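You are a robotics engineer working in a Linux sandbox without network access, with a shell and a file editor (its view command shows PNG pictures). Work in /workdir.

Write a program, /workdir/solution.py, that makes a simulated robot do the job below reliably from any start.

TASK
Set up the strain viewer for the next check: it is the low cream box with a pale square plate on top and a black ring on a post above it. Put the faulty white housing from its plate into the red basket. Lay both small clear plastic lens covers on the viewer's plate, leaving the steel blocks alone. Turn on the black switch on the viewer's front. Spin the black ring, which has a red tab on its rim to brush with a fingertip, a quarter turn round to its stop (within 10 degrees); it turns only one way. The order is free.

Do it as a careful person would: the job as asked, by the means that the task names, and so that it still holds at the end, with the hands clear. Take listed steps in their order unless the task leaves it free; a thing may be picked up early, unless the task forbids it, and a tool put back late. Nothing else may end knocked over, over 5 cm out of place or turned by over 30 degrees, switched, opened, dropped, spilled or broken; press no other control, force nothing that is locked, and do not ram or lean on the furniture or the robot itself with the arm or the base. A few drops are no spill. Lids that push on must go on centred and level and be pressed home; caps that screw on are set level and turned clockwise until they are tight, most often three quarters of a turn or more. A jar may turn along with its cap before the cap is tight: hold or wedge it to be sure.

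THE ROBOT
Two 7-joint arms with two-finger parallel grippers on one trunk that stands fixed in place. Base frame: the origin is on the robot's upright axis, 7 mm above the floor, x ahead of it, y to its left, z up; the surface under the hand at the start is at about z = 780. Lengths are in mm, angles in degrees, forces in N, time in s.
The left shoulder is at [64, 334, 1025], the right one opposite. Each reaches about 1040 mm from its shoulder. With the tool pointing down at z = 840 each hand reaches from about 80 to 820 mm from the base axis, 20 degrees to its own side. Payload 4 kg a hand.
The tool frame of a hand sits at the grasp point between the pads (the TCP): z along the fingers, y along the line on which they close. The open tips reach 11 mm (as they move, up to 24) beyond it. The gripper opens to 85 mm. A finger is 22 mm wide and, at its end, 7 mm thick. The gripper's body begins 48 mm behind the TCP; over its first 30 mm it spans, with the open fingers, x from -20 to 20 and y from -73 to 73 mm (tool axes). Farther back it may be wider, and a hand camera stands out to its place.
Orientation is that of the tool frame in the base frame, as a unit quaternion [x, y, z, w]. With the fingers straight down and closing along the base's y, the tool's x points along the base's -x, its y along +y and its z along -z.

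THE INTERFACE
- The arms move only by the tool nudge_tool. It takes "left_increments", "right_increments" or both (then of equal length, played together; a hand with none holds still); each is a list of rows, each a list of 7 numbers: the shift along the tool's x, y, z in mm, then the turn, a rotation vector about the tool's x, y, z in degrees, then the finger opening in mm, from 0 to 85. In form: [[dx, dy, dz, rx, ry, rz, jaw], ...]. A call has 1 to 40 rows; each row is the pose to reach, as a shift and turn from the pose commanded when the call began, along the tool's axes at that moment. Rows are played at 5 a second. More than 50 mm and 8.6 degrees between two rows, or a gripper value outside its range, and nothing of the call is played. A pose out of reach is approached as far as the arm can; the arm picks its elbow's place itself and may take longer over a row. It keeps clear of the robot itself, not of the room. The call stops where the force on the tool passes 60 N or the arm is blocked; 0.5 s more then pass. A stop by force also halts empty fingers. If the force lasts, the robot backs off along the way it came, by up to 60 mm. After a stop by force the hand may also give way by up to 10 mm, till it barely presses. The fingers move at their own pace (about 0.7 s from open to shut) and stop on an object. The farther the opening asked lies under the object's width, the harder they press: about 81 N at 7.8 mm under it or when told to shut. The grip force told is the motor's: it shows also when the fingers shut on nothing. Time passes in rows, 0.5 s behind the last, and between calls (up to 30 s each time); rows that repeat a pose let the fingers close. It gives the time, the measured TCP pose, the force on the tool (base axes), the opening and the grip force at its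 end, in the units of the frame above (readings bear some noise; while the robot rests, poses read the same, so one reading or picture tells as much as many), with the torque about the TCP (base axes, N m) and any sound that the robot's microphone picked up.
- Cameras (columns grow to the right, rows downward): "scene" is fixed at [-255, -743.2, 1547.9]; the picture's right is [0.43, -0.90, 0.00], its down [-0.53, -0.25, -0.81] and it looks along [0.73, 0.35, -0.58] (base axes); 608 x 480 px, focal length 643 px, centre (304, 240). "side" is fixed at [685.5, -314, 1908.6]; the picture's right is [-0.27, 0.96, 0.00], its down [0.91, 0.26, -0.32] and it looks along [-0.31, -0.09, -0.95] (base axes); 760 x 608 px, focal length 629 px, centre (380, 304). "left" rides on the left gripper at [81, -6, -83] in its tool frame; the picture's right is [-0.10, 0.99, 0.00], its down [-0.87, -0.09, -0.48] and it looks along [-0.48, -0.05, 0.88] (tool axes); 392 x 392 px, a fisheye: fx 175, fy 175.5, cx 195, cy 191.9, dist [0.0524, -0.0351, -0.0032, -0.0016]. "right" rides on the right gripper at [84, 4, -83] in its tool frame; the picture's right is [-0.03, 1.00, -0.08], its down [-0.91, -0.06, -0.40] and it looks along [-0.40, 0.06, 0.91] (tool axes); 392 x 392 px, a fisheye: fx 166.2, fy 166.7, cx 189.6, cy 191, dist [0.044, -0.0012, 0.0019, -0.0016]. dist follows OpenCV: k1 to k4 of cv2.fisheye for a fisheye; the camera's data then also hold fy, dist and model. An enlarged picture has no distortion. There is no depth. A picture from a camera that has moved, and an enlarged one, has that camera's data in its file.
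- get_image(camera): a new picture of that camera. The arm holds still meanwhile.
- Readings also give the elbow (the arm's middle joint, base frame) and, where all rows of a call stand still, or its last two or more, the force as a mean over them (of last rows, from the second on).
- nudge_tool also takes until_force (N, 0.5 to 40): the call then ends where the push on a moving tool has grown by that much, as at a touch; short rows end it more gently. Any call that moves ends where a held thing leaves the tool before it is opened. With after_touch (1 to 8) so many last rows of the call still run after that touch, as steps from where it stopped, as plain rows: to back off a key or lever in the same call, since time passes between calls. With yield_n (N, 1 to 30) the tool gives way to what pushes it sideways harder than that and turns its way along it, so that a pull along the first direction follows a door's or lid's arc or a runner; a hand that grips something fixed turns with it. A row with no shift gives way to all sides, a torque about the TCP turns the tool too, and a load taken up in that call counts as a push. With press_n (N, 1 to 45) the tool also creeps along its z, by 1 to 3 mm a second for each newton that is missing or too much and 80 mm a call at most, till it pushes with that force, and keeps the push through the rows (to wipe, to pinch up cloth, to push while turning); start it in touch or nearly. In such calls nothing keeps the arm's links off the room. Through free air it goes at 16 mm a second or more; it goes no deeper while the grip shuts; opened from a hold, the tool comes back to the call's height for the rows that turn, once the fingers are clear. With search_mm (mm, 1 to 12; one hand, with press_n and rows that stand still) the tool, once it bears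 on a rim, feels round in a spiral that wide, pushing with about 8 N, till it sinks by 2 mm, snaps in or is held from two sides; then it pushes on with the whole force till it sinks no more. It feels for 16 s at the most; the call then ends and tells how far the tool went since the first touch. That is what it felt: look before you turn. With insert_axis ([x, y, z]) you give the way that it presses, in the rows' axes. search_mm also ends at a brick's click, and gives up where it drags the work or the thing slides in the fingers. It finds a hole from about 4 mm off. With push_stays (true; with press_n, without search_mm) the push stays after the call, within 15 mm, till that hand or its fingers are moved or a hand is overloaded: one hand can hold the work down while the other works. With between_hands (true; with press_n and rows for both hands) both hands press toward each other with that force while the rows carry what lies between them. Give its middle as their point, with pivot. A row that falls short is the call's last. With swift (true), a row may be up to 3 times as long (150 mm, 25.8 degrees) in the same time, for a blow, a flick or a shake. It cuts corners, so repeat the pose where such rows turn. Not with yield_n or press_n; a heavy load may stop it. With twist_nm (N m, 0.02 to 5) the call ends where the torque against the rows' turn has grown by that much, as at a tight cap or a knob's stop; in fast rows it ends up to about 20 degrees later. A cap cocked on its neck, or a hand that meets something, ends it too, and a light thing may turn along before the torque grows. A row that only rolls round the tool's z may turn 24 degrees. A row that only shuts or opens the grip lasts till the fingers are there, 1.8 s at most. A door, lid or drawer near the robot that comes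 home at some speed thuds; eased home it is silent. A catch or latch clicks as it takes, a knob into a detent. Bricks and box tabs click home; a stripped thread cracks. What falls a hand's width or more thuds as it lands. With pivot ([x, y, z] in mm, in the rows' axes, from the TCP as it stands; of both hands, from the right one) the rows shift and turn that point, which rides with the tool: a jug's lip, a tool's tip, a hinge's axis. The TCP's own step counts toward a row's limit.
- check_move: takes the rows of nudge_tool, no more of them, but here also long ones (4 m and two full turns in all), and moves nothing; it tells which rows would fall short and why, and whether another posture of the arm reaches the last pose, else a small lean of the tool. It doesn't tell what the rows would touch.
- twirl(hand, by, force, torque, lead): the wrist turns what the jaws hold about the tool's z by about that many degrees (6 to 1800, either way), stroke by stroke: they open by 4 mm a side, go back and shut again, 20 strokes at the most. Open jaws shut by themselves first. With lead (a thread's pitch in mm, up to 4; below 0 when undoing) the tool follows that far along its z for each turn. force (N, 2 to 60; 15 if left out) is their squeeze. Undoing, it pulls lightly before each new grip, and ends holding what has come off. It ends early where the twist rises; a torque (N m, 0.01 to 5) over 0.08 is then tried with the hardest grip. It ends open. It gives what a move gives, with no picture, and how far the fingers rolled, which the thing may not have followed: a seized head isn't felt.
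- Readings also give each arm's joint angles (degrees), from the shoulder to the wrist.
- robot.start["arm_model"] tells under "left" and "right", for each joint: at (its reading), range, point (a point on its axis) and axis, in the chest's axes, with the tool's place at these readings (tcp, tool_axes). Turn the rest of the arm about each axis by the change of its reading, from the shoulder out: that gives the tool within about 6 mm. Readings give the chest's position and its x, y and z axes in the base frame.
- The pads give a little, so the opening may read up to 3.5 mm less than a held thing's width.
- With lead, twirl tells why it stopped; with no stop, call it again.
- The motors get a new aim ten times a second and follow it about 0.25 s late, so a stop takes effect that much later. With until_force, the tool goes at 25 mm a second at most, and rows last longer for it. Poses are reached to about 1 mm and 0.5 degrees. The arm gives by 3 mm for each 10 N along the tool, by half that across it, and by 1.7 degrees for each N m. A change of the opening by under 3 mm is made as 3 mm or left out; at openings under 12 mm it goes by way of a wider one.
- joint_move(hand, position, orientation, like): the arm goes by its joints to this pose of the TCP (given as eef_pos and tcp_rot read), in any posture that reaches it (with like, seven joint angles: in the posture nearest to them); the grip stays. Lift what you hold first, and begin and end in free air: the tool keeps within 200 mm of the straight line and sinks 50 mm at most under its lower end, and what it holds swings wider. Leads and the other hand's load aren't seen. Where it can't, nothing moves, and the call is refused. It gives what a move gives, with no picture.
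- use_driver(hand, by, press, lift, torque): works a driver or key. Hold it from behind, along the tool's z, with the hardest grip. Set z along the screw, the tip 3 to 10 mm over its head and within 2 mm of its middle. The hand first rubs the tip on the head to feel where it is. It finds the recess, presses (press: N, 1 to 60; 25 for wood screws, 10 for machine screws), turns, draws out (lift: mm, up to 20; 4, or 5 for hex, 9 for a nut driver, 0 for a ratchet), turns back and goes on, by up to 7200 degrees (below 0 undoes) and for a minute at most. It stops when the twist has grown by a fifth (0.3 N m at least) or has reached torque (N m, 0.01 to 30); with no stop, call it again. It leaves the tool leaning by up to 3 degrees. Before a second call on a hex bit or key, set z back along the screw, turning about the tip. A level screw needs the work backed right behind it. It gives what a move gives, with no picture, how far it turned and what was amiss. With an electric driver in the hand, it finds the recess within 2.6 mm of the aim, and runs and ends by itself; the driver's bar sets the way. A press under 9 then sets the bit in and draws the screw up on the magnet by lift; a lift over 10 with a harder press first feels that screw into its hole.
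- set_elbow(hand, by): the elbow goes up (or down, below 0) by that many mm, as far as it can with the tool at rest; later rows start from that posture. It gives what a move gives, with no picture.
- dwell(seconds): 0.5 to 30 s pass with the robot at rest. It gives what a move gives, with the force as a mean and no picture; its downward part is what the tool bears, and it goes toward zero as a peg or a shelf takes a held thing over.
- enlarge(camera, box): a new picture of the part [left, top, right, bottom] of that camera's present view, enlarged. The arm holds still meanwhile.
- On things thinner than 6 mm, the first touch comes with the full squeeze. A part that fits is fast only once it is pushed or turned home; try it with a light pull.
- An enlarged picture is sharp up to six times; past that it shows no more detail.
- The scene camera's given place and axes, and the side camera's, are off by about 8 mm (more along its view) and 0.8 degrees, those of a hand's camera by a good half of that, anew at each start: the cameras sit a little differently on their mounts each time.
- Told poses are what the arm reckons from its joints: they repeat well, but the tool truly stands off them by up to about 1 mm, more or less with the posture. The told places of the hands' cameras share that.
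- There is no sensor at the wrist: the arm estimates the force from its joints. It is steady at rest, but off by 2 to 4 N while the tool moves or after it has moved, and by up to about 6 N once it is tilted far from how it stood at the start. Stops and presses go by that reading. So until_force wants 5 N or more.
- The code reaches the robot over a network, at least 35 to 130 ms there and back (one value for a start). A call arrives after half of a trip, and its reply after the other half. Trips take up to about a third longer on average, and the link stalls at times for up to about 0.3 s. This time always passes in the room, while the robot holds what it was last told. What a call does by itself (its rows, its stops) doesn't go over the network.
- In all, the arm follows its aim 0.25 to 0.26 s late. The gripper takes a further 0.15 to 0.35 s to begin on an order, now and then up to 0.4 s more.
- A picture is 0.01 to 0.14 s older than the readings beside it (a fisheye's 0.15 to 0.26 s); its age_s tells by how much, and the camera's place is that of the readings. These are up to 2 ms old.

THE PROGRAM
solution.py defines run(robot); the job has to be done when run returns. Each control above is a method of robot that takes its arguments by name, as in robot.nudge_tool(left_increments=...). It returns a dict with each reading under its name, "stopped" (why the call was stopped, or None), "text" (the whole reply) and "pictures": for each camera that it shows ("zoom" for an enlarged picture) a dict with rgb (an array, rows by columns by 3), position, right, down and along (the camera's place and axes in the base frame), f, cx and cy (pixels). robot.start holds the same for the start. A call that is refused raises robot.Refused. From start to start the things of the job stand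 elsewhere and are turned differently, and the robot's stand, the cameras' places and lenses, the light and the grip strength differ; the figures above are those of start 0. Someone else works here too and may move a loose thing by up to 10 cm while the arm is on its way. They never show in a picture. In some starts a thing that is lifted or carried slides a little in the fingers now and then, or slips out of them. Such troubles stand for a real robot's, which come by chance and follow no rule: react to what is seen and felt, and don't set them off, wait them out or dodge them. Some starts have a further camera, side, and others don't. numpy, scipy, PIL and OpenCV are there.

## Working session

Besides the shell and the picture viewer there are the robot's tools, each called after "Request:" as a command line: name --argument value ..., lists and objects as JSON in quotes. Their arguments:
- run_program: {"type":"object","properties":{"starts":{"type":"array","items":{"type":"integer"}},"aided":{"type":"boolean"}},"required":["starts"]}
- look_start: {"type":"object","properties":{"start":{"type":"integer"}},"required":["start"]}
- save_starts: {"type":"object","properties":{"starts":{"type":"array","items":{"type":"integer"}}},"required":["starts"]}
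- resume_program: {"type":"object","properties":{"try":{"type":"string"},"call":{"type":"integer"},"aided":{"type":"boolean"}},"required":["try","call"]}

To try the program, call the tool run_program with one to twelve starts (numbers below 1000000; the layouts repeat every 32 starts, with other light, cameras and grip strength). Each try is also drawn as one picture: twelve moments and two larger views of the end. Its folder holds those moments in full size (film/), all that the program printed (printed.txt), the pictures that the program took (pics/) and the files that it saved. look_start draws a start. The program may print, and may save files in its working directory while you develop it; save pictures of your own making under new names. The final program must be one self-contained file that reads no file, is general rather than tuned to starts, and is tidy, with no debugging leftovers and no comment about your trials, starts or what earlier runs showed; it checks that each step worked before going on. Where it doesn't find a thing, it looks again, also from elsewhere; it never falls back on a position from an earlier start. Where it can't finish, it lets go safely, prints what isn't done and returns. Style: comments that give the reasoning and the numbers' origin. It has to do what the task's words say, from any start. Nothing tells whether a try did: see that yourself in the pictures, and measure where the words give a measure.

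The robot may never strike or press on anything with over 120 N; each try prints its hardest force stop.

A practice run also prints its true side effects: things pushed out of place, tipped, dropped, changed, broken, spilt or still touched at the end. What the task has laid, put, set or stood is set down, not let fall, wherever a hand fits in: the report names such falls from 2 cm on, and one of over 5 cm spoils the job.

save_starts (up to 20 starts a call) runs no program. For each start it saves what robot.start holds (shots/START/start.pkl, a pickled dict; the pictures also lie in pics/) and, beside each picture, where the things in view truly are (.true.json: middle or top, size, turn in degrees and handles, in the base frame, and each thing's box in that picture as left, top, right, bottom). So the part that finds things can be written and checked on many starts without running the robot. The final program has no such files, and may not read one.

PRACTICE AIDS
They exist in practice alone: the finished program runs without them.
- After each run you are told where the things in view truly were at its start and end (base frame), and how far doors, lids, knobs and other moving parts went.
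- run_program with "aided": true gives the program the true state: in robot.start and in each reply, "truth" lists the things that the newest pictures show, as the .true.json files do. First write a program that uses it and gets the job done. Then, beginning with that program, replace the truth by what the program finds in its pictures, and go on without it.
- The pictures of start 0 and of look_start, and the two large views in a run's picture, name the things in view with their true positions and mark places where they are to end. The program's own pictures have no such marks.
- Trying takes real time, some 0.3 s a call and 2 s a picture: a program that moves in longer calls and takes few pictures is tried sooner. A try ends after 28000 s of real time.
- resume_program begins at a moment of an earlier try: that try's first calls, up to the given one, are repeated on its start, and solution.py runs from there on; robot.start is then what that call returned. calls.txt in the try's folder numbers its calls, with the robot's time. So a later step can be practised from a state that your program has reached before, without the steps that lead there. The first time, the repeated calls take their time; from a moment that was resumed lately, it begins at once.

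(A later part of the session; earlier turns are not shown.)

```bash
cd /workdir/dev; ls -la . src; cat build.sh; cat src/10_base.py src/20_arm.py
```

```text
.:
total 57160
drwxr-xr-x 3 agent agent     4096 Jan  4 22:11 .
drwxr-xr-x 7 agent agent     4096 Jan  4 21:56 ..
-rw-r--r-- 1 agent agent     1879 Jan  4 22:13 a.txt
-rw-r--r-- 1 agent agent     1838 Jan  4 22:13 b.txt
-rwxr-xr-x 1 agent agent       85 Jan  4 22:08 build.sh
-rw-r--r-- 1 agent agent     1919 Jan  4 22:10 dbg.py
-rw-r--r-- 1 agent agent     4370 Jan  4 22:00 ef.py
-rw-r--r-- 1 agent agent     2645 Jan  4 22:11 feas.py
-rw-r--r-- 1 agent agent     3109 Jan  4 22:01 fitv.py
-rw-r--r-- 1 agent agent    33083 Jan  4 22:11 lib.py
-rw-r--r-- 1 agent agent  3184301 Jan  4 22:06 m1.png
-rw-r--r-- 1 agent agent  1231537 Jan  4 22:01 m2.png
-rw-r--r-- 1 agent agent     1802 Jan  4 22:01 meas.py
-rw-r--r-- 1 agent agent      389 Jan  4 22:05 meas2.py
-rw-r--r-- 1 agent agent      706 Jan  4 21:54 mont.py
-rw-r--r-- 1 agent agent      751 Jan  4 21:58 rel.py
-rw-r--r-- 1 agent agent     1673 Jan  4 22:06 room.py
drwxr-xr-x 2 agent agent     4096 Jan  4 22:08 src
-rw-r--r-- 1 agent agent     1418 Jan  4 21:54 truths.py
-rw-r--r-- 1 agent agent 53997217 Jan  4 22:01 views0.pkl
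-rw-r--r-- 1 agent agent     1467 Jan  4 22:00 vis0.py

src:
total 52
drwxr-xr-x 2 agent agent 4096 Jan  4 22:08 .
drwxr-xr-x 3 agent agent 4096 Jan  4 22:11 ..
-rw-r--r-- 1 agent agent 1992 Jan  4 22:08 10_base.py
-rw-r--r-- 1 agent agent 9094 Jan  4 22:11 20_arm.py
-rw-r--r-- 1 agent agent 3483 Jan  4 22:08 30_shapes.py
-rw-r--r-- 1 agent agent 9493 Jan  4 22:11 40_plan.py
-rw-r--r-- 1 agent agent 9021 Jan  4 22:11 50_strokes.py
#!/bin/bash
cd /workdir/dev; cat src/*.py > lib.py; cat lib.py "$@" > ../solution.py
import itertools
from collections import namedtuple

import cv2
import numpy as np
from scipy.spatial import ConvexHull
from scipy.spatial.transform import Rotation

# ----------------------------------------------------------------------------------------------
# Geometry helpers. Lengths are in mm; a pose is a 4 x 4 matrix in the base frame.
# ----------------------------------------------------------------------------------------------

EX, EY, EZ = np.eye(3)


def unit(v):
    v = np.asarray(v, float)
    return v / (np.linalg.norm(v, axis=-1, keepdims=True) + 1e-12)


def spin(axis, degrees):
    return Rotation.from_rotvec(unit(axis) * np.radians(degrees)).as_matrix()


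def heading(degrees):
    return np.array([np.cos(np.radians(degrees)), np.sin(np.radians(degrees)), 0.0])


def pose(axes, origin):
    out = np.zeros(np.shape(axes)[:-2] + (4, 4))
    out[..., :3, :3], out[..., :3, 3], out[..., 3, 3] = axes, origin, 1.0
    return out


def tool_pose(y, z, origin):
    """The tool with its fingers along z, closing along y."""
    return pose(np.column_stack([np.cross(y, z), y, z]), origin)


def shifted(frame, by):
    return pose(frame[:3, :3], frame[:3, 3] + by)


def apply(frame, points):
    return np.asarray(points, float) @ frame[:3, :3].T + frame[:3, 3]


class Place(namedtuple("Place", "x y z yaw scale pitch roll", defaults=(0.0, 0.0))):
    """Where a thing is: the middle of its foot, its turn (degrees) and its size against the model."""

    @property
    def foot(self):
        return np.array(self[:3])

    @property
    def axes(self):
        return Rotation.from_euler("ZYX", [self.yaw, self.pitch, self.roll], degrees=True).as_matrix()

    def to_base(self, points):
        return self.scale * np.asarray(points, float) @ self.axes.T + self.foot

    def to_model(self, points):
        return (np.asarray(points, float) - self.foot) @ self.axes / self.scale


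class Trouble(Exception):
    """A step didn't work; the message says why."""


# ----------------------------------------------------------------------------------------------
# The arm: kinematics from robot.start["arm_model"], and its outline as spheres.
# ----------------------------------------------------------------------------------------------

PAD_HALF = 11.0       # half of a finger's 22 mm
WIDE_OPEN = 85.0
# The whole hand and wrist in a few generous spheres: rows of x, y, z, radius in the tool frame.
HAND_BULK = np.array([(0, 0, -15, 65), (0, 0, -70, 75), (40, 0, -130, 80), (0, 0, -220, 50), (0, 0, -300, 65)], float)


def tip_reach(opening):
    """How far the tips stand beyond the TCP. The fingers swing on 57 mm links, which gives the
    stated 11 mm when open and 24 mm when shut."""
    return np.sqrt(57.15 ** 2 - (opening / 2 - 5.5) ** 2) - 32.5


def finger_spheres(opening):
    """The pads and their backing, true to size."""
    tip, y = tip_reach(opening), opening / 2
    one = [(x, y + 3.5, tip - back, 3.5) for x in (-8, 8) for back in (3, 12, 22, 33)]
    one += [(0, y + 3.5, tip - 3, 3.5)] + [(0, y + 7, tip - back, 7) for back in (11, 22, 33)]
    return np.vstack([one, np.array(one) * [1, -1, 1, 1]])


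def body_spheres(opening, camera):
    """The rest of the hand, read off pictures of it and made about 2 mm too large."""
    tip, y = tip_reach(opening), opening / 2
    outer, crank = np.array([y + 25, tip - 51]), np.array([56 + opening / 12, -63 - opening / 3.6])
    side = [(x, y + 7.5, tip - 46, 9) for x in (-8, 8)]                                   # knuckles
    side += [(x, *(outer + t * (crank - outer)), 10) for x in (-6, 6) for t in (0, 0.5, 1)]  # outer links
    side += [(0, y / 2 + 10, tip / 2 - 63, 20), (0, 22, -82, 22)]                         # palm
    side += [(*(26 * heading(a))[:2], -113, 15) for a in (22, 67, 113, 158)]              # the body's rim
    side += [(-46, 14, z, 11) for z in (-90, -112)]                 # box on the side away from the camera
    side += [(x, y, -151, 16) for x, y in ((42, 35), (62, 35), (62, 12))]    # white module behind the camera
    middle = [(0, 0, z, 40) for z in range(-130, -221, -18)] + [(-40, 0, -101, 16), (55, 0, -115, 12)]
    cube = apply(camera, list(itertools.product((-7, 7), (-7, 7), (-23, -9))))     # 26 mm, behind the lens
    return np.vstack([side, np.array(side) * [1, -1, 1, 1], middle, np.column_stack([cube, np.full(8, 9.5)])])


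class Arm:
    """Joint angles are in radians here; every method works on many postures at once."""

    def __init__(self, hand, start):
        model = start["arm_model"][hand]
        chest = pose(np.transpose(start["chest axes"]), start["chest position"])
        self.hand = hand
        self.at = np.radians(model["at"])
        self.low, self.high = np.radians(model["range"]).T
        self.points = apply(chest, model["point"])
        self.axes = unit(np.array(model["axis"]) @ chest[:3, :3].T)
        tool_axes = Rotation.from_matrix(np.transpose(model["tool_axes"])).as_matrix()
        self.tool = chest @ pose(tool_axes, model["tcp"])
        # With all joints at zero the arm stands straight up and its axes lie along z and y in turn.
        tool, points, axes = (a[0] for a in self.forward(np.zeros(7)))
        self.signs = np.sign(axes[:, 1] + axes[:, 2])
        self.zero_axes = tool[:3, :3]
        self.shoulder = np.array([*points[0, :2], points[1, 2]])
        self.upper, self.fore, self.wrist = np.diff([*points[1::2, 2], tool[2, 3]])
        picture = start["pictures"][hand]
        camera = pose(np.column_stack([picture[k] for k in ("right", "down", "along")]), picture["position"])
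        self.camera = np.linalg.inv(self.read_pose(start)) @ camera

    def read_pose(self, reading):
        axes = Rotation.from_quat(reading[self.hand + "_tcp_rot"]).as_matrix()
        return pose(axes, reading[self.hand + "_eef_pos"])

    def read_joints(self, reading):
        return np.radians(reading[self.hand + "_joint angles"])

    def forward(self, q):
        """The tool's pose, and each joint's point and axis."""
        q = np.atleast_2d(q) - self.at
        points, axes = np.empty((2, len(q), 7, 3))
        turned, shift = np.tile(np.eye(3), (len(q), 1, 1)), np.zeros((len(q), 3))
        for i in range(7):
            points[:, i], axes[:, i] = turned @ self.points[i] + shift, turned @ self.axes[i]
            k, angle = np.cross(np.eye(3), self.axes[i]), q[:, i, None, None]
            turned = turned @ (np.eye(3) + np.sin(angle) * k + (1 - np.cos(angle)) * (k @ k))
            shift = points[:, i] - turned @ self.points[i]
        return pose(turned, shift) @ self.tool, points, axes

    def follow(self, q, goals, rounds=4):
        """The postures that reach the goals with the least joint motion, and whether they do.
        Turns are weighed by the hand's length, 300 mm."""
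        for round_ in range(rounds + 1):
            tool, points, axes = self.forward(q)
            turn = np.cross(tool[:, :3, :3], goals[:, :3, :3], axis=1).sum(2) / 2
            error = np.hstack([goals[:, :3, 3] - tool[:, :3, 3], 300 * turn])
            if round_ == rounds:
                return q, np.linalg.norm(error, axis=1) < 2.0
            effect = np.concatenate([np.cross(axes, tool[:, None, :3, 3] - points), 300 * axes], axis=2)
            normal = effect.transpose(0, 2, 1) @ effect + 25 * np.eye(6)
            q = q + np.clip((effect @ np.linalg.solve(normal, error[..., None]))[..., 0], -0.5, 0.5)

    def slack(self, q):
        """Degrees left to the nearest joint limit."""
        return np.degrees(np.minimum(q - self.low, self.high - q).min(-1))

    def wrist_offset(self, goals):
        return goals[..., :3, 3] - self.wrist * goals[..., :3, 2] - self.shoulder

    def may_reach(self, goals):
        """The elbow's limit of 145 degrees keeps the wrist some 245 mm from the shoulder."""
        distance = np.linalg.norm(self.wrist_offset(goals), axis=-1)
        return (distance > 250) & (distance < self.upper + self.fore - 3)

    def postures(self, goals):
        """All ways to reach each goal: the elbow swung round in steps, the shoulder and the wrist
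        flipped or not. The closed form leaves out the links' small offsets; follow() adds them."""
        swings = np.radians(np.arange(-90, 91, 22.5))
        index = np.repeat(np.arange(len(goals)), len(swings))
        swing = np.tile(swings, len(goals))[:, None]
        offset = self.wrist_offset(goals[index])
        distance, way = np.linalg.norm(offset, axis=1, keepdims=True), unit(offset)
        along = (distance ** 2 + self.upper ** 2 - self.fore ** 2) / (2 * distance)
        up = unit(EZ - way * way[:, 2:])
        out = np.cos(swing) * up + np.sin(swing) * np.cross(way, up)
        elbow = way * along + out * np.sqrt(np.maximum(self.upper ** 2 - along ** 2, 1))
        upper, fore = unit(elbow), unit(offset - elbow)
        hinge = unit(np.cross(upper, fore)) * self.signs[3]
        bend = np.arccos(np.clip((upper * fore).sum(1), -1, 1)) * self.signs[3]

        def ball_joint(m):
            angles = np.column_stack([np.arctan2(m[:, 1, 2], m[:, 0, 2]), np.arccos(np.clip(m[:, 2, 2], -1, 1)),
                                      np.arctan2(m[:, 2, 1], -m[:, 2, 0])])
            return angles, angles * [1, -1, 1] + [np.pi, 0, np.pi]

        shoulders = ball_joint(np.stack([np.cross(hinge, upper), hinge, upper], axis=2))
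        to_fore = np.stack([np.cross(hinge, fore), hinge, fore], axis=1)
        wrists = ball_joint(to_fore @ goals[index, :3, :3] @ self.zero_axes.T)
        q = np.vstack([np.column_stack([s, bend, w]) for s in shoulders for w in wrists]) * self.signs
        q, index = (q + np.pi) % (2 * np.pi) - np.pi, np.tile(index, 4)
        inside = self.slack(q) > 0
        return q[inside], index[inside]

    def link_spheres(self, tool, points, axes):
        """Centres and radii along the upper arm, the forearm and the wrist. The links are 90 mm
        thick, more at the hinges; the radii allow for an elbow that picks its own place."""
        shoulder, elbow, wrist = points[:, 1], points[:, 3], points[:, 5]
        spheres = [(shoulder + t * (elbow - shoulder), 62) for t in (0.2, 0.4, 0.6, 0.8)]
        spheres += [(elbow + side * axes[:, 3], 70) for side in (-30, 30)]
        spheres += [(elbow + t * (wrist - elbow), 60) for t in (0.22, 0.42, 0.62, 0.82)]
        spheres += [(wrist + side * axes[:, 5], 55) for side in (-25, 25)]
        spheres += [(wrist + ahead * tool[:, :3, 2], radius) for ahead, radius in ((35, 60), (65, 50))]
        return np.stack([s[0] for s in spheres], axis=1), np.array([s[1] for s in spheres], float)

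    def outline(self, reading, hand=HAND_BULK):
        """The whole arm as it stands, as rows of x, y, z, radius in the base frame."""
        hand = np.column_stack([apply(self.read_pose(reading), hand[:, :3]), hand[:, 3]])
        centres, radii = self.link_spheres(*self.forward(self.read_joints(reading)))
        column = [(*(self.shoulder - down * EZ), 65) for down in (0, 80, 160, 240)]
        return np.vstack([column, np.column_stack([centres[0], radii]), hand])
```

```bash
cd /workdir/dev; cat src/30_shapes.py src/40_plan.py
```

```text
# ----------------------------------------------------------------------------------------------
# Shapes. They were measured on rectified pictures and are given at the workplace's middle size;
# the whole workplace is up to 8 percent larger or smaller, and that factor is found with the
# viewer. The viewer's frame: origin on the bench under the plate's middle, x from its front to
# its back, z up.
# ----------------------------------------------------------------------------------------------

BENCH_HEIGHT = 820.0
BENCH = (-260.0, -300.0, 470.0, 780.0)     # the top from its edges to the upstand and the light booth
BOX_TOP, PLATE_TOP = 90.0, 92.0
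RING_MIDDLE = np.array([-5.0, 0.0, 283.0])
RING_TOP, TAB_TOP, TAB_ORBIT, TAB_RADIUS = 291.0, 325.0, 60.0, 7.2
SWITCH_HUB = np.array([-108.0, 0.0, 52.0])  # where the paddle leaves its collar
PADDLE_THICKNESS = 10.0
COVER_SIZE = np.array([53.0, 35.0, 15.5])
HOUSING_SIZE = np.array([67.0, 48.0, 20.0])
BASKET_SIZE = np.array([236.0, 176.0, 61.0])
BASKET_FLOOR = 5.0

# What the arm keeps off: name, lowest corner, highest corner and the radius of the upright edges.
# The viewer is bolted to the bench, so the other fixtures are given in its frame too.
FIXTURES = [
    ("bench", (-260, -300, -800), (490, 2500, 0), 0),
    ("box", (-100, -100, 0), (100, 100, PLATE_TOP), 0),
    ("foot", (-120, -120, 0), (160, 120, 17), 0),
    ("post", (115, -10, 0), (135, 10, 300), 10),
    ("post", (65, -12, 275), (135, 12, 290), 0),
    ("ring", (-72, -67, 275), (62, 67, RING_TOP), 67),
    ("switch", (-129, -14, 38), (-100, 14, 66), 0),
    ("cable", (100, -82, 0), (190, -62, 36), 0),
    ("cable", (190, -86, 0), (380, -66, 24), 0),
    ("cable", (380, -86, 0), (470, -66, 70), 0),
    ("gauge", (-100, 470, 0), (140, 630, 40), 0),
    ("gauge", (-55, 510, 0), (135, 590, 355), 0),
    ("steel blocks", (340, 440, 0), (450, 660, 35), 0),
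    ("light booth", (-20, 780, 0), (470, 1500, 530), 0),
    ("upstand", (465, -305, 0), (600, 2500, 160), 0),
    ("window sill", (470, 200, 0), (600, 2500, 1500), 0),
    ("wall", (545, -2500, -800), (900, 2500, 1500), 0),
    ("second bench", (-2500, -1500, -800), (-470, -470, 10), 0),
    ("second bench", (-2500, -1500, 0), (-520, -560, 700), 0),
]

# The robot's own stand in the base frame, 20 mm too large: beam, mast and head.
STAND = [
    ("stand", (-110, -490, 0), (195, 490, 760), 0),
    ("stand", (-90, -55, 740), (20, 55, 1500), 30),
    ("stand", (-160, -150, 1440), (100, 150, 1800), 30),
]


def tab_position(turn):
    """The tab points to the viewer's front at 0 and goes round anticlockwise, seen from above."""
    return RING_MIDDLE * [1, 1, 0] - TAB_ORBIT * heading(turn)


def tab_block(turn):
    x, y, _ = tab_position(turn)
    return [("tab", (x - 8, y - 8, RING_TOP), (x + 8, y + 8, TAB_TOP), 8)]


def solid_block(name, size):
    return [(name, size * [-0.5, -0.5, 0], size * [0.5, 0.5, 1], 5)]


def basket_blocks():
    """The walls flare from a floor of 190 x 130 to the rim; each is taken as three steps."""
    blocks = [("basket floor", (-95, -65, 0), (95, 65, BASKET_FLOOR), 0)]
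    for low, high, inner, outer in ((0, 20, 0, 12), (20, 40, 5, 17), (40, BASKET_SIZE[2], 10, 23)):
        x0, x1, y0, y1 = 95 + inner, 95 + outer, 65 + inner, 65 + outer
        for a, b in (((x0, -y1), (x1, y1)), ((-x1, -y1), (-x0, y1)), ((-x1, y0), (x1, y1)), ((-x1, -y1), (x1, -y0))):
            blocks.append(("basket", (*a, low), (*b, high), 0))
    return blocks


# ----------------------------------------------------------------------------------------------
# Planning: clearances, postures for a stroke of the tool, and ways through free air.
# ----------------------------------------------------------------------------------------------

NO_LOAD = np.zeros((0, 4))
WORK_GAP = 1.5       # least gap during a slow stroke, over the 2 mm in the hand's outline
TRAVEL_GAP = 16.0    # gap wanted while the arm goes by its joints

# A stroke is a short row of tool poses that begins in free air. cost ranks it among its rivals;
# note carries what the step needs to know about it.
Stroke = namedtuple("Stroke", "poses cost note")
Option = namedtuple("Option", "stroke first last cost")     # with the postures at its two ends


class Room:
    """Upright blocks with rounded edges, and the idle arm."""

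    def __init__(self, groups, idle_arm):
        rows, self.names = [], []
        for place, blocks in groups + [(Place(0, 0, 0, 0, 1), STAND)]:
            for name, low, high, radius in blocks:
                low, high = np.array(low, float), np.array(high, float)
                half = place.scale * ((high - low) / 2 - [radius, radius, 0])
                rows.append([*place.to_base((low + high) / 2), *heading(place.yaw)[:2], *half, place.scale * radius])
                self.names.append(name)
        for x, y, z, radius in idle_arm:
            rows.append([x, y, z, 1, 0, 0, 0, radius + 20, radius + 20])
            self.names.append("idle arm")
        self.rows = np.array(rows, np.float32)

    @staticmethod
    def distances(points, rows):
        x, y, z, cos, sin, half_x, half_y, half_z, radius = rows.T
        points = points.astype(np.float32)
        dx, dy = points[:, :1] - x, points[:, 1:2] - y

        def corner(a, b):
            return np.sqrt(np.maximum(a, 0) ** 2 + np.maximum(b, 0) ** 2) + np.minimum(np.maximum(a, b), 0)

        flat = corner(np.abs(cos * dx + sin * dy) - half_x, np.abs(cos * dy - sin * dx) - half_y) - radius
        return corner(flat, np.abs(points[:, 2:] - z) - half_z)

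    def gap(self, centres, radii, touching=()):
        """For each set of spheres, the least gap to the blocks not named in touching, up to 60 mm.
        A block that is far from a ball round all the spheres is left out, for speed."""
        rows = self.rows[[name not in touching for name in self.names]]
        out = np.full(len(centres), 60.0)
        for i in range(0, len(centres), 64):
            part = centres[i:i + 64]
            middle = part.mean(1)
            size = (np.linalg.norm(part - middle[:, None], axis=2) + radii).max()
            near = rows[self.distances(middle, rows).min(0) < size + 60]
            if len(near):
                gaps = self.distances(part.reshape(-1, 3), near).min(1).reshape(len(part), -1) - radii
                out[i:i + 64] = np.minimum(gaps.min(1), 60.0)
        return out


def carried(tools, spheres):
    return spheres[:, :3] @ tools[:, :3, :3].transpose(0, 2, 1) + tools[:, None, :3, 3]


class Planner:
    """Plans for one arm with a given opening and load (spheres in the tool frame)."""

    def __init__(self, arm, room, opening, load=NO_LOAD):
        self.arm, self.room, self.load = arm, room, load
        self.fingers, self.body = finger_spheres(opening), body_spheres(opening, arm.camera)

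    def hand_gaps(self, tools, touching=(), loaded=True):
        """The gaps of the fingers with the load, and of the hand's body. The fingers and the load may
        come up to the blocks named in touching. The block named target is the load before it is taken."""
        tips = self.room.gap(carried(tools, self.fingers), self.fingers[:, 3], touching)
        if loaded and len(self.load):
            tips = np.minimum(tips, self.room.gap(carried(tools, self.load), self.load[:, 3], (*touching, "target")))
        return tips, self.room.gap(carried(tools, self.body), self.body[:, 3])

    def arm_gap(self, q):
        """The links against the room, and the hand against the arm's own column and upper arm."""
        tools, points, axes = self.arm.forward(q)
        centres, radii = self.arm.link_spheres(tools, points, axes)
        gap = self.room.gap(centres, radii)
        hand, shoulder = carried(tools, HAND_BULK), points[:, None, 1]
        for link in (points[:, None, 3] - shoulder, -285 * EZ):
            along = np.clip(((hand - shoulder) * link).sum(-1) / (link * link).sum(-1), 0, 1)
            apart = np.linalg.norm(hand - shoulder - along[..., None] * link, axis=2) - HAND_BULK[:, 3] - 75
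            gap = np.minimum(gap, apart.min(1))
        return gap

    def free_gap(self, q):
        return np.min([*self.hand_gaps(self.arm.forward(q)[0]), self.arm_gap(q)], axis=0)

    def options(self, strokes, touching=(), least=WORK_GAP, most=60):
        """The postures in which the best strokes can be made, cheapest first. Narrow gaps, joints
        near their limits and joints that have to race all add to a stroke's own cost."""
        strokes = [s for s in strokes if self.arm.may_reach(np.array(s.poses)).all()]
        if not strokes:
            return []
        poses = np.array([s.poses for s in strokes])
        # At the last pose a load rests where it lies or is to lie, so its own gap doesn't count.
        gaps = np.array([self.hand_gaps(poses[:, i], touching if i else (), i == 0 or i < poses.shape[1] - 1)
                         for i in range(poses.shape[1])])
        gaps = np.vstack([gaps.min(0), gaps[0].min(0) - 6])     # tips, body, and the beginning in free air
        cost = np.array([s.cost for s in strokes]) + np.array([6, 12, 8]) @ (1 / (np.maximum(gaps, 0) + 2))
        chosen = np.array([i for i in np.argsort(cost) if gaps[:, i].min() >= least][:most], int)
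        if not len(chosen):
            return []
        q, index = self.arm.postures(poses[chosen, 0])
        index, trail = chosen[index], np.zeros((len(q), 0, 7))
        for i in range(poses.shape[1]):
            q, reached = self.arm.follow(q, poses[index, i])
            good = reached & (self.arm.slack(q) > 3)
            q, index, trail = q[good], index[good], np.concatenate([trail, q[:, None]], axis=1)[good]
        if not len(q):
            return []
        checked = trail[:, sorted({*range(0, trail.shape[1], 2), trail.shape[1] - 1})]
        arm_gap = self.arm_gap(checked.reshape(-1, 7)).reshape(len(q), -1).min(1)
        race = np.degrees(np.abs(np.diff(trail, axis=1)).max(axis=(1, 2), initial=0))
        cost = cost[index] + 12 / (np.maximum(arm_gap, 0) + 4) + 12 / self.arm.slack(trail).min(1) + (race / 25) ** 2
        return [Option(strokes[index[i]], trail[i, 0], trail[i, -1], cost[i])
                for i in np.argsort(cost) if arm_gap[i] >= least and race[i] < 45]

    def route(self, start, goal, wanted=TRAVEL_GAP, toll=None):
        """Postures from start to goal with straight, clear legs in joint space, or None.
        Way points are drawn round the straight line, ever wider. toll(tools) prices tool poses."""
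        ends = np.array([start, goal])
        end_gaps, end_tools = self.free_gap(ends), self.arm.forward(ends)[0]

        def price(a, b, samples):
            t = np.linspace(0, 1, samples)[None, :, None]
            a, b = np.broadcast_arrays(np.atleast_2d(a), np.atleast_2d(b))
            q = (a[:, None] * (1 - t) + b[:, None] * t).reshape(-1, 7)
            # Near an end that is itself closer to something, the gap only has to grow.
            away = np.degrees(np.abs(q[:, None] - ends).max(2))
            need = np.minimum((end_gaps - 3 + 0.4 * away).min(1), wanted)
            cost = np.where(self.free_gap(q) >= need, 1.0, np.inf)
            if toll:
                cost += toll(self.arm.forward(q)[0], end_tools)
            length = np.abs(b - a).max(1) + 0.3 * np.linalg.norm(b - a, axis=1) + 0.01
            return cost.reshape(len(a), -1).mean(1) * length

        def exact_price(way):
            # 1.2 degrees between samples are at most 20 mm at the hand.
            return sum(price(a, b, int(np.degrees(np.abs(b - a).max()) / 1.2) + 3)[0] for a, b in zip(way, way[1:]))

        direct = exact_price(ends)
        if np.isfinite(direct) and not toll:
            return [start, goal]
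        draw = np.random.default_rng(0)
        for spread in (0.15, 0.3, 0.45, 0.6, 0.8, 1.0):
            t = np.clip(draw.uniform(-0.2, 1.2, (400, 1)), 0, 1)
            via = start * (1 - t) + goal * t + draw.normal(0, spread, (400, 7)) * draw.uniform(0.3, 1.2, (400, 1))
            via = via[self.arm.slack(via) > 5]
            via = via[self.free_gap(via) >= wanted][:120]
            if not len(via):
                continue
            out, home = price(start, via, 14), price(via, goal, 14)
            ways = [(direct, [])] + [(out[i] + home[i] + 0.3, [via[i]]) for i in range(len(via))]
            guess = out[:, None] + home[None] + 1.5 * np.abs(via[:, None] - via[None]).max(2)
            best = np.argsort(guess, axis=None)[:120]
            i, j = np.unravel_index(best[np.isfinite(guess.ravel()[best])], guess.shape)
            if len(i):
                ways += zip(out[i] + price(via[i], via[j], 14) + home[j] + 0.6, map(list, zip(via[i], via[j])))
            for cost, between in sorted(ways, key=lambda w: w[0])[:15]:
                if np.isfinite(cost) and np.isfinite(exact_price([start, *between, goal])):
                    return [start, *between, goal]
        return [start, goal] if np.isfinite(direct) else None
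```

```bash
cd /workdir/dev; cat src/50_strokes.py feas.py truths.py mont.py vis0.py
```

```text
# ----------------------------------------------------------------------------------------------
# Strokes: the tool's ways to take, set down, turn and look.
# ----------------------------------------------------------------------------------------------

TIP_LIFT = 2.5    # the pads' lowest corner over the surface: the cameras find heights to about 1 mm

# tool: the tool's pose in the thing's level frame. lean: the level direction from the thing to the
# wrist, in degrees in that frame. tilt: the fingers' angle from the upright.
Grip = namedtuple("Grip", "tool lean tilt width opening load cost")


def leaning(lean, tilt):
    """The direction from the tips to the wrist."""
    return np.sin(np.radians(tilt)) * heading(lean) + np.cos(np.radians(tilt)) * EZ


def grips(kind, scale, tilts):
    """Grips across a flat thing. The fingers close level and tilt about the line on which they
    close, because the ring hangs over the plate and an upright hand doesn't fit under it.
    Where reach or the post forbid a square grip, the fingers may stand skew to the sides; the thing
    then either turns square as they close or is held by the pads' edges."""
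    size, hold = scale * kind.size, scale * kind.hold_at * EX
    radius = size[2] / 2
    xs, ys = (np.linspace(radius - half, half - radius, n) for half, n in zip(size[:2] / 2 + 1, (4, 2)))
    spheres = np.array([(x, y, radius) for x in xs for y in ys])
    for side, skew, tilt, flip, raised in itertools.product(kind.sides, (0, -10, 10, -20, 20), tilts, (1, -1), (0, 4)):
        width, length = size[[1, 0]] if side % 180 == 0 else size[[0, 1]]
        if raised and tilt < 45:      # a higher grip only serves to keep a low hand off the surface
            continue
        tool = tool_pose(flip * heading(side + skew + 90), -leaning(side + skew, tilt), np.zeros(3))
        pad = apply(tool, [(x, 0, tip_reach(width) - back) for x in np.linspace(-PAD_HALF, PAD_HALF, 8)
                           for back in range(0, 38, 3)])
        lift = TIP_LIFT + raised - pad[:, 2].min()
        # The part of the pad that lies on the thing's side is centred on the place to hold.
        contact = pad[pad[:, 2] + lift < size[2]].mean(0)
        tool = shifted(tool, hold + [-contact[0], -contact[1], lift])
        centres = np.vstack([(spheres - hold) @ spin(EZ, turn).T + hold for turn in {0, skew}])
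        load = np.column_stack([apply(np.linalg.inv(tool), centres), np.full(len(centres), radius)])
        span = width * np.cos(np.radians(skew)) + length * abs(np.sin(np.radians(skew)))
        cost = (tilt / 60) ** 2 + (skew / 11) ** 2 + raised / 2.5 + 0.5 * (width > length)
        yield Grip(tool, side + skew, tilt, width, min(span + 15, WIDE_OPEN), load, cost)


def landings(grip, place, cost=0.0):
    """Strokes that end with the grip on a thing at this place: in along one of several slopes (the
    flat, long ones pass under the ring), and the last few mm straight down."""
    end = pose(spin(EZ, place.yaw), place.foot) @ grip.tool
    for slope, length, drop in ((0, 70, 14), (min(grip.tilt, 50), 60, 12), (68, 80, 6), (80, 140, 5)):
        way = length * leaning(place.yaw + grip.lean, slope)
        poses = [shifted(end, drop * EZ + t * way) for t in np.linspace(1, 0, 5)] + [end]
        yield Stroke(poses, cost + length / 200 + 3 / drop, place)


def fingertip_at(point, ahead, z, flip, floor, top):
    """The tool pose in which the shut fingers, along z and with their broad edge in front, just
    touch an upright face at point from behind. They reach down to floor; the face ends at top."""
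    # The shut fingers are 13 mm thick at the tip, and 27 mm from 6 mm behind it.
    outline = [(sx * x, sy * y, tip_reach(0) - back) for sx in (-1, 1) for sy in (-1, 1)
               for x, y, first in ((PAD_HALF, 6.5, 0), (7.5, 13.5, 6)) for back in range(first, 40, 2)]
    tool = tool_pose(unit(flip * (ahead - z * (ahead @ z))), z, np.zeros(3))
    outline = apply(tool, outline)
    lift = floor - outline[:, 2].min()
    outline = outline[outline[:, 2] + lift < top]
    reach, across = outline @ ahead, np.cross(EZ, ahead)
    middle = (outline[reach > reach.max() - 2] @ across).mean()
    return shifted(tool, (point - reach.max() * ahead - middle * across) * [1, 1, 0] + lift * EZ)


def finger_directions():
    """Directions for a pushing finger, each way round, with a cost that favours the upright."""
    leans = [(0, 0)] + list(itertools.product(range(0, 360, 20), (15, 30, 42, 54)))
    return [(-leaning(lean, tilt), flip, (tilt / 35) ** 2) for lean, tilt in leans for flip in (1, -1)]


def push_strokes(kind, place, side, distance):
    """Slide a thing along the direction side (degrees, in its own frame) with the shut fingers."""
    size, ahead = place.scale * kind.size, heading(place.yaw + side)
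    behind = place.foot - ahead * size[0 if side % 180 == 0 else 1] / 2
    behind += heading(place.yaw) * place.scale * kind.hold_at * (side % 180 != 0)
    for z, flip, cost in finger_directions():
        touch = fingertip_at(behind, ahead, z, flip, place.z + TIP_LIFT + 1, place.z + size[2])
        along = [shifted(touch, t * ahead) for t in (-7, distance / 2, distance, distance - 7)]
        up = 50 * unit(EZ - 2 * z)
        yield Stroke([shifted(along[0], up), *along, shifted(along[-1], up)], cost, None)


def ring_strokes(viewer, turn, beyond):
    """Brush the tab round with the shut fingers' tip, from turn to some degrees beyond the stop.
    The fingers keep their direction and only roll, so that their broad edge always faces the tab."""
    floor, top = (viewer.to_base([0, 0, z])[2] for z in (RING_TOP + 11, TAB_TOP))
    for z, flip, cost in finger_directions():
        arc = []
        for angle in [*np.linspace(turn - 10, 90 + beyond, 10), 80]:
            ahead = viewer.axes @ heading(angle - 90)
            behind = viewer.to_base(tab_position(angle)) - viewer.scale * TAB_RADIUS * ahead
            arc.append(fingertip_at(behind, ahead, z, flip, floor, top))
        yield Stroke([shifted(arc[0], 45 * EZ), *arc, shifted(arc[-1], 45 * EZ)], cost, None)


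SWITCH_OPENING = 50.0     # the idle finger then stays well clear of the 30 mm paddle


def switch_strokes(viewer, turn, beyond):
    """Push the paddle's upper end over with one pad, from turn to some degrees beyond ON.
    A gripped paddle would swing the wrist through 440 mm, which the arm often can't follow; this way
    the hand keeps its attitude. slant is the fingers' angle from the switch's axis, cant the pad's
    angle from the upright; the paddle goes from 45 degrees left of the upright to 45 right."""
    axis, scale = viewer.axes[:, 0], viewer.scale

    def blade(angle):
        along = viewer.axes @ spin(EX, angle) @ EZ
        return along, np.cross(axis, along)

    for slant, cant, flip in itertools.product(range(40, 91, 10), (-30, -20, -10, 0, 10), (1, -1)):
        up, ahead = blade(cant)
        sin, cos = np.sin(np.radians(slant)), np.cos(np.radians(slant))
        z, edge = cos * axis - sin * up, sin * axis + cos * up
        # The pad's inner corner stays 2 mm off the collar. The point that bears lies further along
        # the tip's edge, where that leaves the paddle, 18 mm out from the collar.
        run = min(2 * PAD_HALF, (18 * scale - 2) / sin)
        to_tcp = (run - PAD_HALF) * edge - tip_reach(SWITCH_OPENING) * z + SWITCH_OPENING / 2 * ahead
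        hub = viewer.to_base(SWITCH_HUB) - (2 + run * sin) * axis
        arc = []
        for angle in np.linspace(turn, 90 + beyond, 8) - 45:
            along, normal = blade(angle)
            # While the paddle leans toward the pad its end bears on the pad's face, 4 mm from the
            # tip; from there on the tip bears on the paddle's face, 4 mm from its end.
            end = hub + scale * (14 * along - PADDLE_THICKNESS / 2 * normal)
            arc.append(tool_pose(flip * ahead, z, end - 4 * (up if angle < cant else along) + to_tcp))
        come, leave = shifted(arc[0], -6 * ahead), shifted(arc[-1], -8 * blade(45)[1])
        yield Stroke([shifted(come, -50 * z), come, *arc, leave, shifted(leave, -50 * z)],
                     ((cant + 20) / 20) ** 2 + ((slant - 70) / 30) ** 2, None)


def look_strokes(arm, target, distances, elevations, azimuths=range(0, 360, 30)):
    """Poses from which the hand's camera sees the target. It is kept 18 degrees above the middle
    of the picture, which leaves some 27 degrees round it free of the fingers."""
    ray = arm.camera[:3, :3] @ spin(EX, 18) @ EZ
    in_tool = tool_pose(unit(np.cross(ray, EX)), ray, arm.camera[:3, 3])
    for distance, elevation, azimuth in itertools.product(distances, elevations, azimuths):
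        out = np.cos(np.radians(elevation)) * heading(azimuth) + np.sin(np.radians(elevation)) * EZ
        eye = target + distance * out
        for roll in range(0, 360, 45):
            in_base = tool_pose(spin(out, roll) @ heading(azimuth + 90), -out, eye)
            yield Stroke([in_base @ np.linalg.inv(in_tool)], 0.0, eye)


from lib import *; from truths import *; import time,sys
Kind=namedtuple('Kind','size hold_at sides')
HK=Kind(HOUSING_SIZE,-8,(0,180)); CK=Kind(COVER_SIZE,0,(0,90,180,270))
def places(T):
    s=T['reject basket']['size'][0]/236; st=T['strain viewer stage']
    v=Place(*st['top'][:2],st['top'][2]-92*s,st['yaw']+90,s)
    g=lambda n,z:Place(*T[n]['centre'][:2],z,T[n]['yaw'],s)
    return v,g('reject basket',v.z),g('faulty housing',st['top'][2]),[g('sample lens cover',v.z),g('dull lens cover',v.z)]
if __name__=='__main__':
 for n in (list(map(int,sys.argv[1:])) or range(32)):
    d=start(n); v,b,h,cs=places(truth(n)); arms=sorted([Arm(k,d) for k in('left','right')],key=lambda a:np.linalg.norm(a.shoulder-v.foot)); arm=arms[0]
    t=time.time()
    base=[(v,FIXTURES+tab_block(0)),(b,basket_blocks())]
    mk=lambda extra:Room(base+extra,NO_LOAD)
    room=mk([])
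    out=[n]
    f=lambda o:f'{o[0].cost:.1f}' if o else 'NONE'
    out+=['sw',f(Planner(arm,room,50).options(list(switch_strokes(v,0,10)),('switch',))),'ring',f(Planner(arm,room,0).options(list(ring_strokes(v,0,5)),('tab',)))]
    def pair(kind,tilts,pl,touch,spots,touch2):
        others=[(c,solid_block('cover',COVER_SIZE)) for c in cs if c is not pl]
        r1=mk(others+[(pl,solid_block('target',kind.size))]); r2=mk(others)
        takes=[(g,Planner(arm,r1,g.opening,g.load).options(list(landings(g,pl)),touch)) for g in grips(kind,v.scale,tilts)]
        takes=sorted([x for x in takes if x[1]],key=lambda x:x[0].cost+x[1][0].cost)
        best=(99,);found=0
        for g,A in takes:
            B=Planner(arm,r2,g.opening,g.load).options([s for p in spots for s in landings(g,p)],touch2,most=25)
            if not B: continue
            D=np.abs(np.array([a.first for a in A])[:,None]-np.array([a.first for a in B])[None]).max(2)
            C=D+np.array([a.cost for a in A])[:,None]+np.array([a.cost for a in B])[None]+g.cost
            i,j=np.unravel_index(C.argmin(),C.shape)
            best=min(best,(round(float(C.min()),1),g.lean,g.tilt,'up' if g.tool[2,0]>0 else 'dn',int(np.degrees(D[i,j])))); found+=1
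            if found>5: break
        return len(takes),best
    spots=[Place(*b.to_base([x,y,BASKET_FLOOR]),b.yaw+a,v.scale) for x in(-50,0,50) for y in(-20,0,20) for a in range(0,360,30)]
    out+=['H',pair(HK,(20,30,37,44,50,57,64),h,('box',),spots,('basket floor','bench'))]
    spots=[Place(*v.to_base([x,y,PLATE_TOP]),v.yaw+a,v.scale) for x in(-30,30) for y in(-30,30) for a in range(0,360,15)]
    for i,c in enumerate(cs):
        out+=['C',pair(CK,(30,37,44,57),c,('bench',),spots,('box',))]
    print(*out,f'{time.time()-t:.0f}s',flush=True)
import json,glob,pickle,os
import numpy as np
def truth(s):
    T={}
    for f in glob.glob(f'/workdir/shots/{s}/pics/*.true.json'):
        for t in json.load(open(f))['things']:
            T[t['name']]=t
    return T
def start(s): return pickle.load(open(f'/workdir/shots/{s}/start.pkl','rb'))
if __name__=='__main__':
  I=lambda v: ','.join(str(int(round(x))) for x in np.atleast_1d(v))
  names=set()
  for s in range(40):
    T=truth(s); d=start(s); P=d['pictures']; names|=set(T)
    st=T['strain viewer stage']; o=np.array(st['top']); sw=T['strain viewer switch']; rg=T['strain viewer filter ring']; h=T['faulty housing']
    a=np.radians(st['yaw']+90); R=np.array([[np.cos(a),np.sin(a),0],[-np.sin(a),np.cos(a),0],[0,0,1]])
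    L=lambda p:I(R@(np.array(p)-o))
    print(s,'S' if 'side' in P else '-', 'st',I(o),I(st['size'][0]),I(st['yaw']+90),'|sw',L(sw['pivot']),L(sw['handles'][0]),sw['now'],I(sw['shut_open']),'|rg',L(rg['pivot']),L(rg['handles'][0]),rg['now'],I(rg['axis'][2]),I(rg['shut_open']),'|h',L(h['centre']),I(h['size']),I(h['yaw']-st['yaw']-90))
  print(names)
  for s in range(40):
    T=truth(s); d=start(s); P=d['pictures']
    print(s,'L',I(d['left_eef_pos']),'R',I(d['right_eef_pos']),'cam',I(P['scene']['position']),*[f"|{n[:4]} {I(T[n]['centre'])} {I(T[n]['size'])} {I(T[n]['yaw'])} {T[n]['tilt']}" if n in T else '|none' for n in ('reject basket','sample lens cover','dull lens cover')])
import cv2,sys,numpy as np
def mont(files,out,cols,w=None,labels=None):
    ims=[cv2.imread(f) if isinstance(f,str) else f for f in files]
    if w: ims=[cv2.resize(i,(w,int(i.shape[0]*w/i.shape[1])),interpolation=cv2.INTER_AREA if w<i.shape[1] else cv2.INTER_CUBIC) for i in ims]
    H=max(i.shape[0] for i in ims); W=max(i.shape[1] for i in ims)
    rows=(len(ims)+cols-1)//cols
    o=np.zeros((rows*H,cols*W,3),np.uint8)
    for k,i in enumerate(ims):
        i=i.copy()
        if i.ndim==2: i=cv2.cvtColor(i,cv2.COLOR_GRAY2BGR)
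        if labels: cv2.putText(i,str(labels[k]),(4,16),0,0.55,(0,255,255),2)
        o[k//cols*H:k//cols*H+i.shape[0],k%cols*W:k%cols*W+i.shape[1]]=i
    cv2.imwrite(out,o)
import json,cv2,numpy as np
from scipy.spatial.transform import Rotation as Rot
def load(path):
    d=json.load(open(path+'.json')); d={k:(np.array(v,float) if isinstance(v,list) else v) for k,v in d.items()}
    d['rgb']=cv2.imread(path+'.png')[:,:,::-1].copy(); return d
def proj(p,X):
    d=np.asarray(X,float)-p['position']; z=d@p['along']
    return np.stack([p['cx']+p['f']*(d@p['right'])/z,p['cy']+p['f']*(d@p['down'])/z],-1)
def frame(T):
    st=T['strain viewer stage']; s=T['reject basket']['size'][0]/236
    a=np.radians(st['yaw']+90); R=Rot.from_euler('z',a).as_matrix()
    o=np.array(st['top'])-[0,0,92*s]
    return o,R,s
def ortho(p,fr,c,u,v,half,res,grid=20):
    o,R,s=fr; n=int(2*half/res); t=(np.arange(n)+.5)*res-half
    A,B=np.meshgrid(t,-t)
    X=np.array(c)+A[...,None]*u+B[...,None]*v
    uv=proj(p,o+s*X@R.T).astype(np.float32)-0.5
    im=cv2.remap(p['rgb'],uv[...,0],uv[...,1],cv2.INTER_CUBIC)[:,:,::-1].copy()
    cu,cv_=np.dot(c,u),np.dot(c,v)
    ov=im.copy()
    for g in range(-2000,2000,grid):
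        x=int(round((g-cu+half)/res-.5)); y=int(round((half-(g-cv_))/res-.5))
        if 0<=x<n: cv2.line(ov,(x,0),(x,n),(255,128,0),1); cv2.putText(im,str(g),(x-8,10),0,.35,(0,0,255),1); cv2.putText(ov,str(g),(x-8,10),0,.35,(0,0,255),1)
        if 0<=y<n: cv2.line(ov,(0,y),(n,y),(255,128,0),1); cv2.putText(im,str(g),(0,y+4),0,.35,(0,0,255),1); cv2.putText(ov,str(g),(0,y+4),0,.35,(0,0,255),1)
    return cv2.addWeighted(im,.7,ov,.3,0)
```

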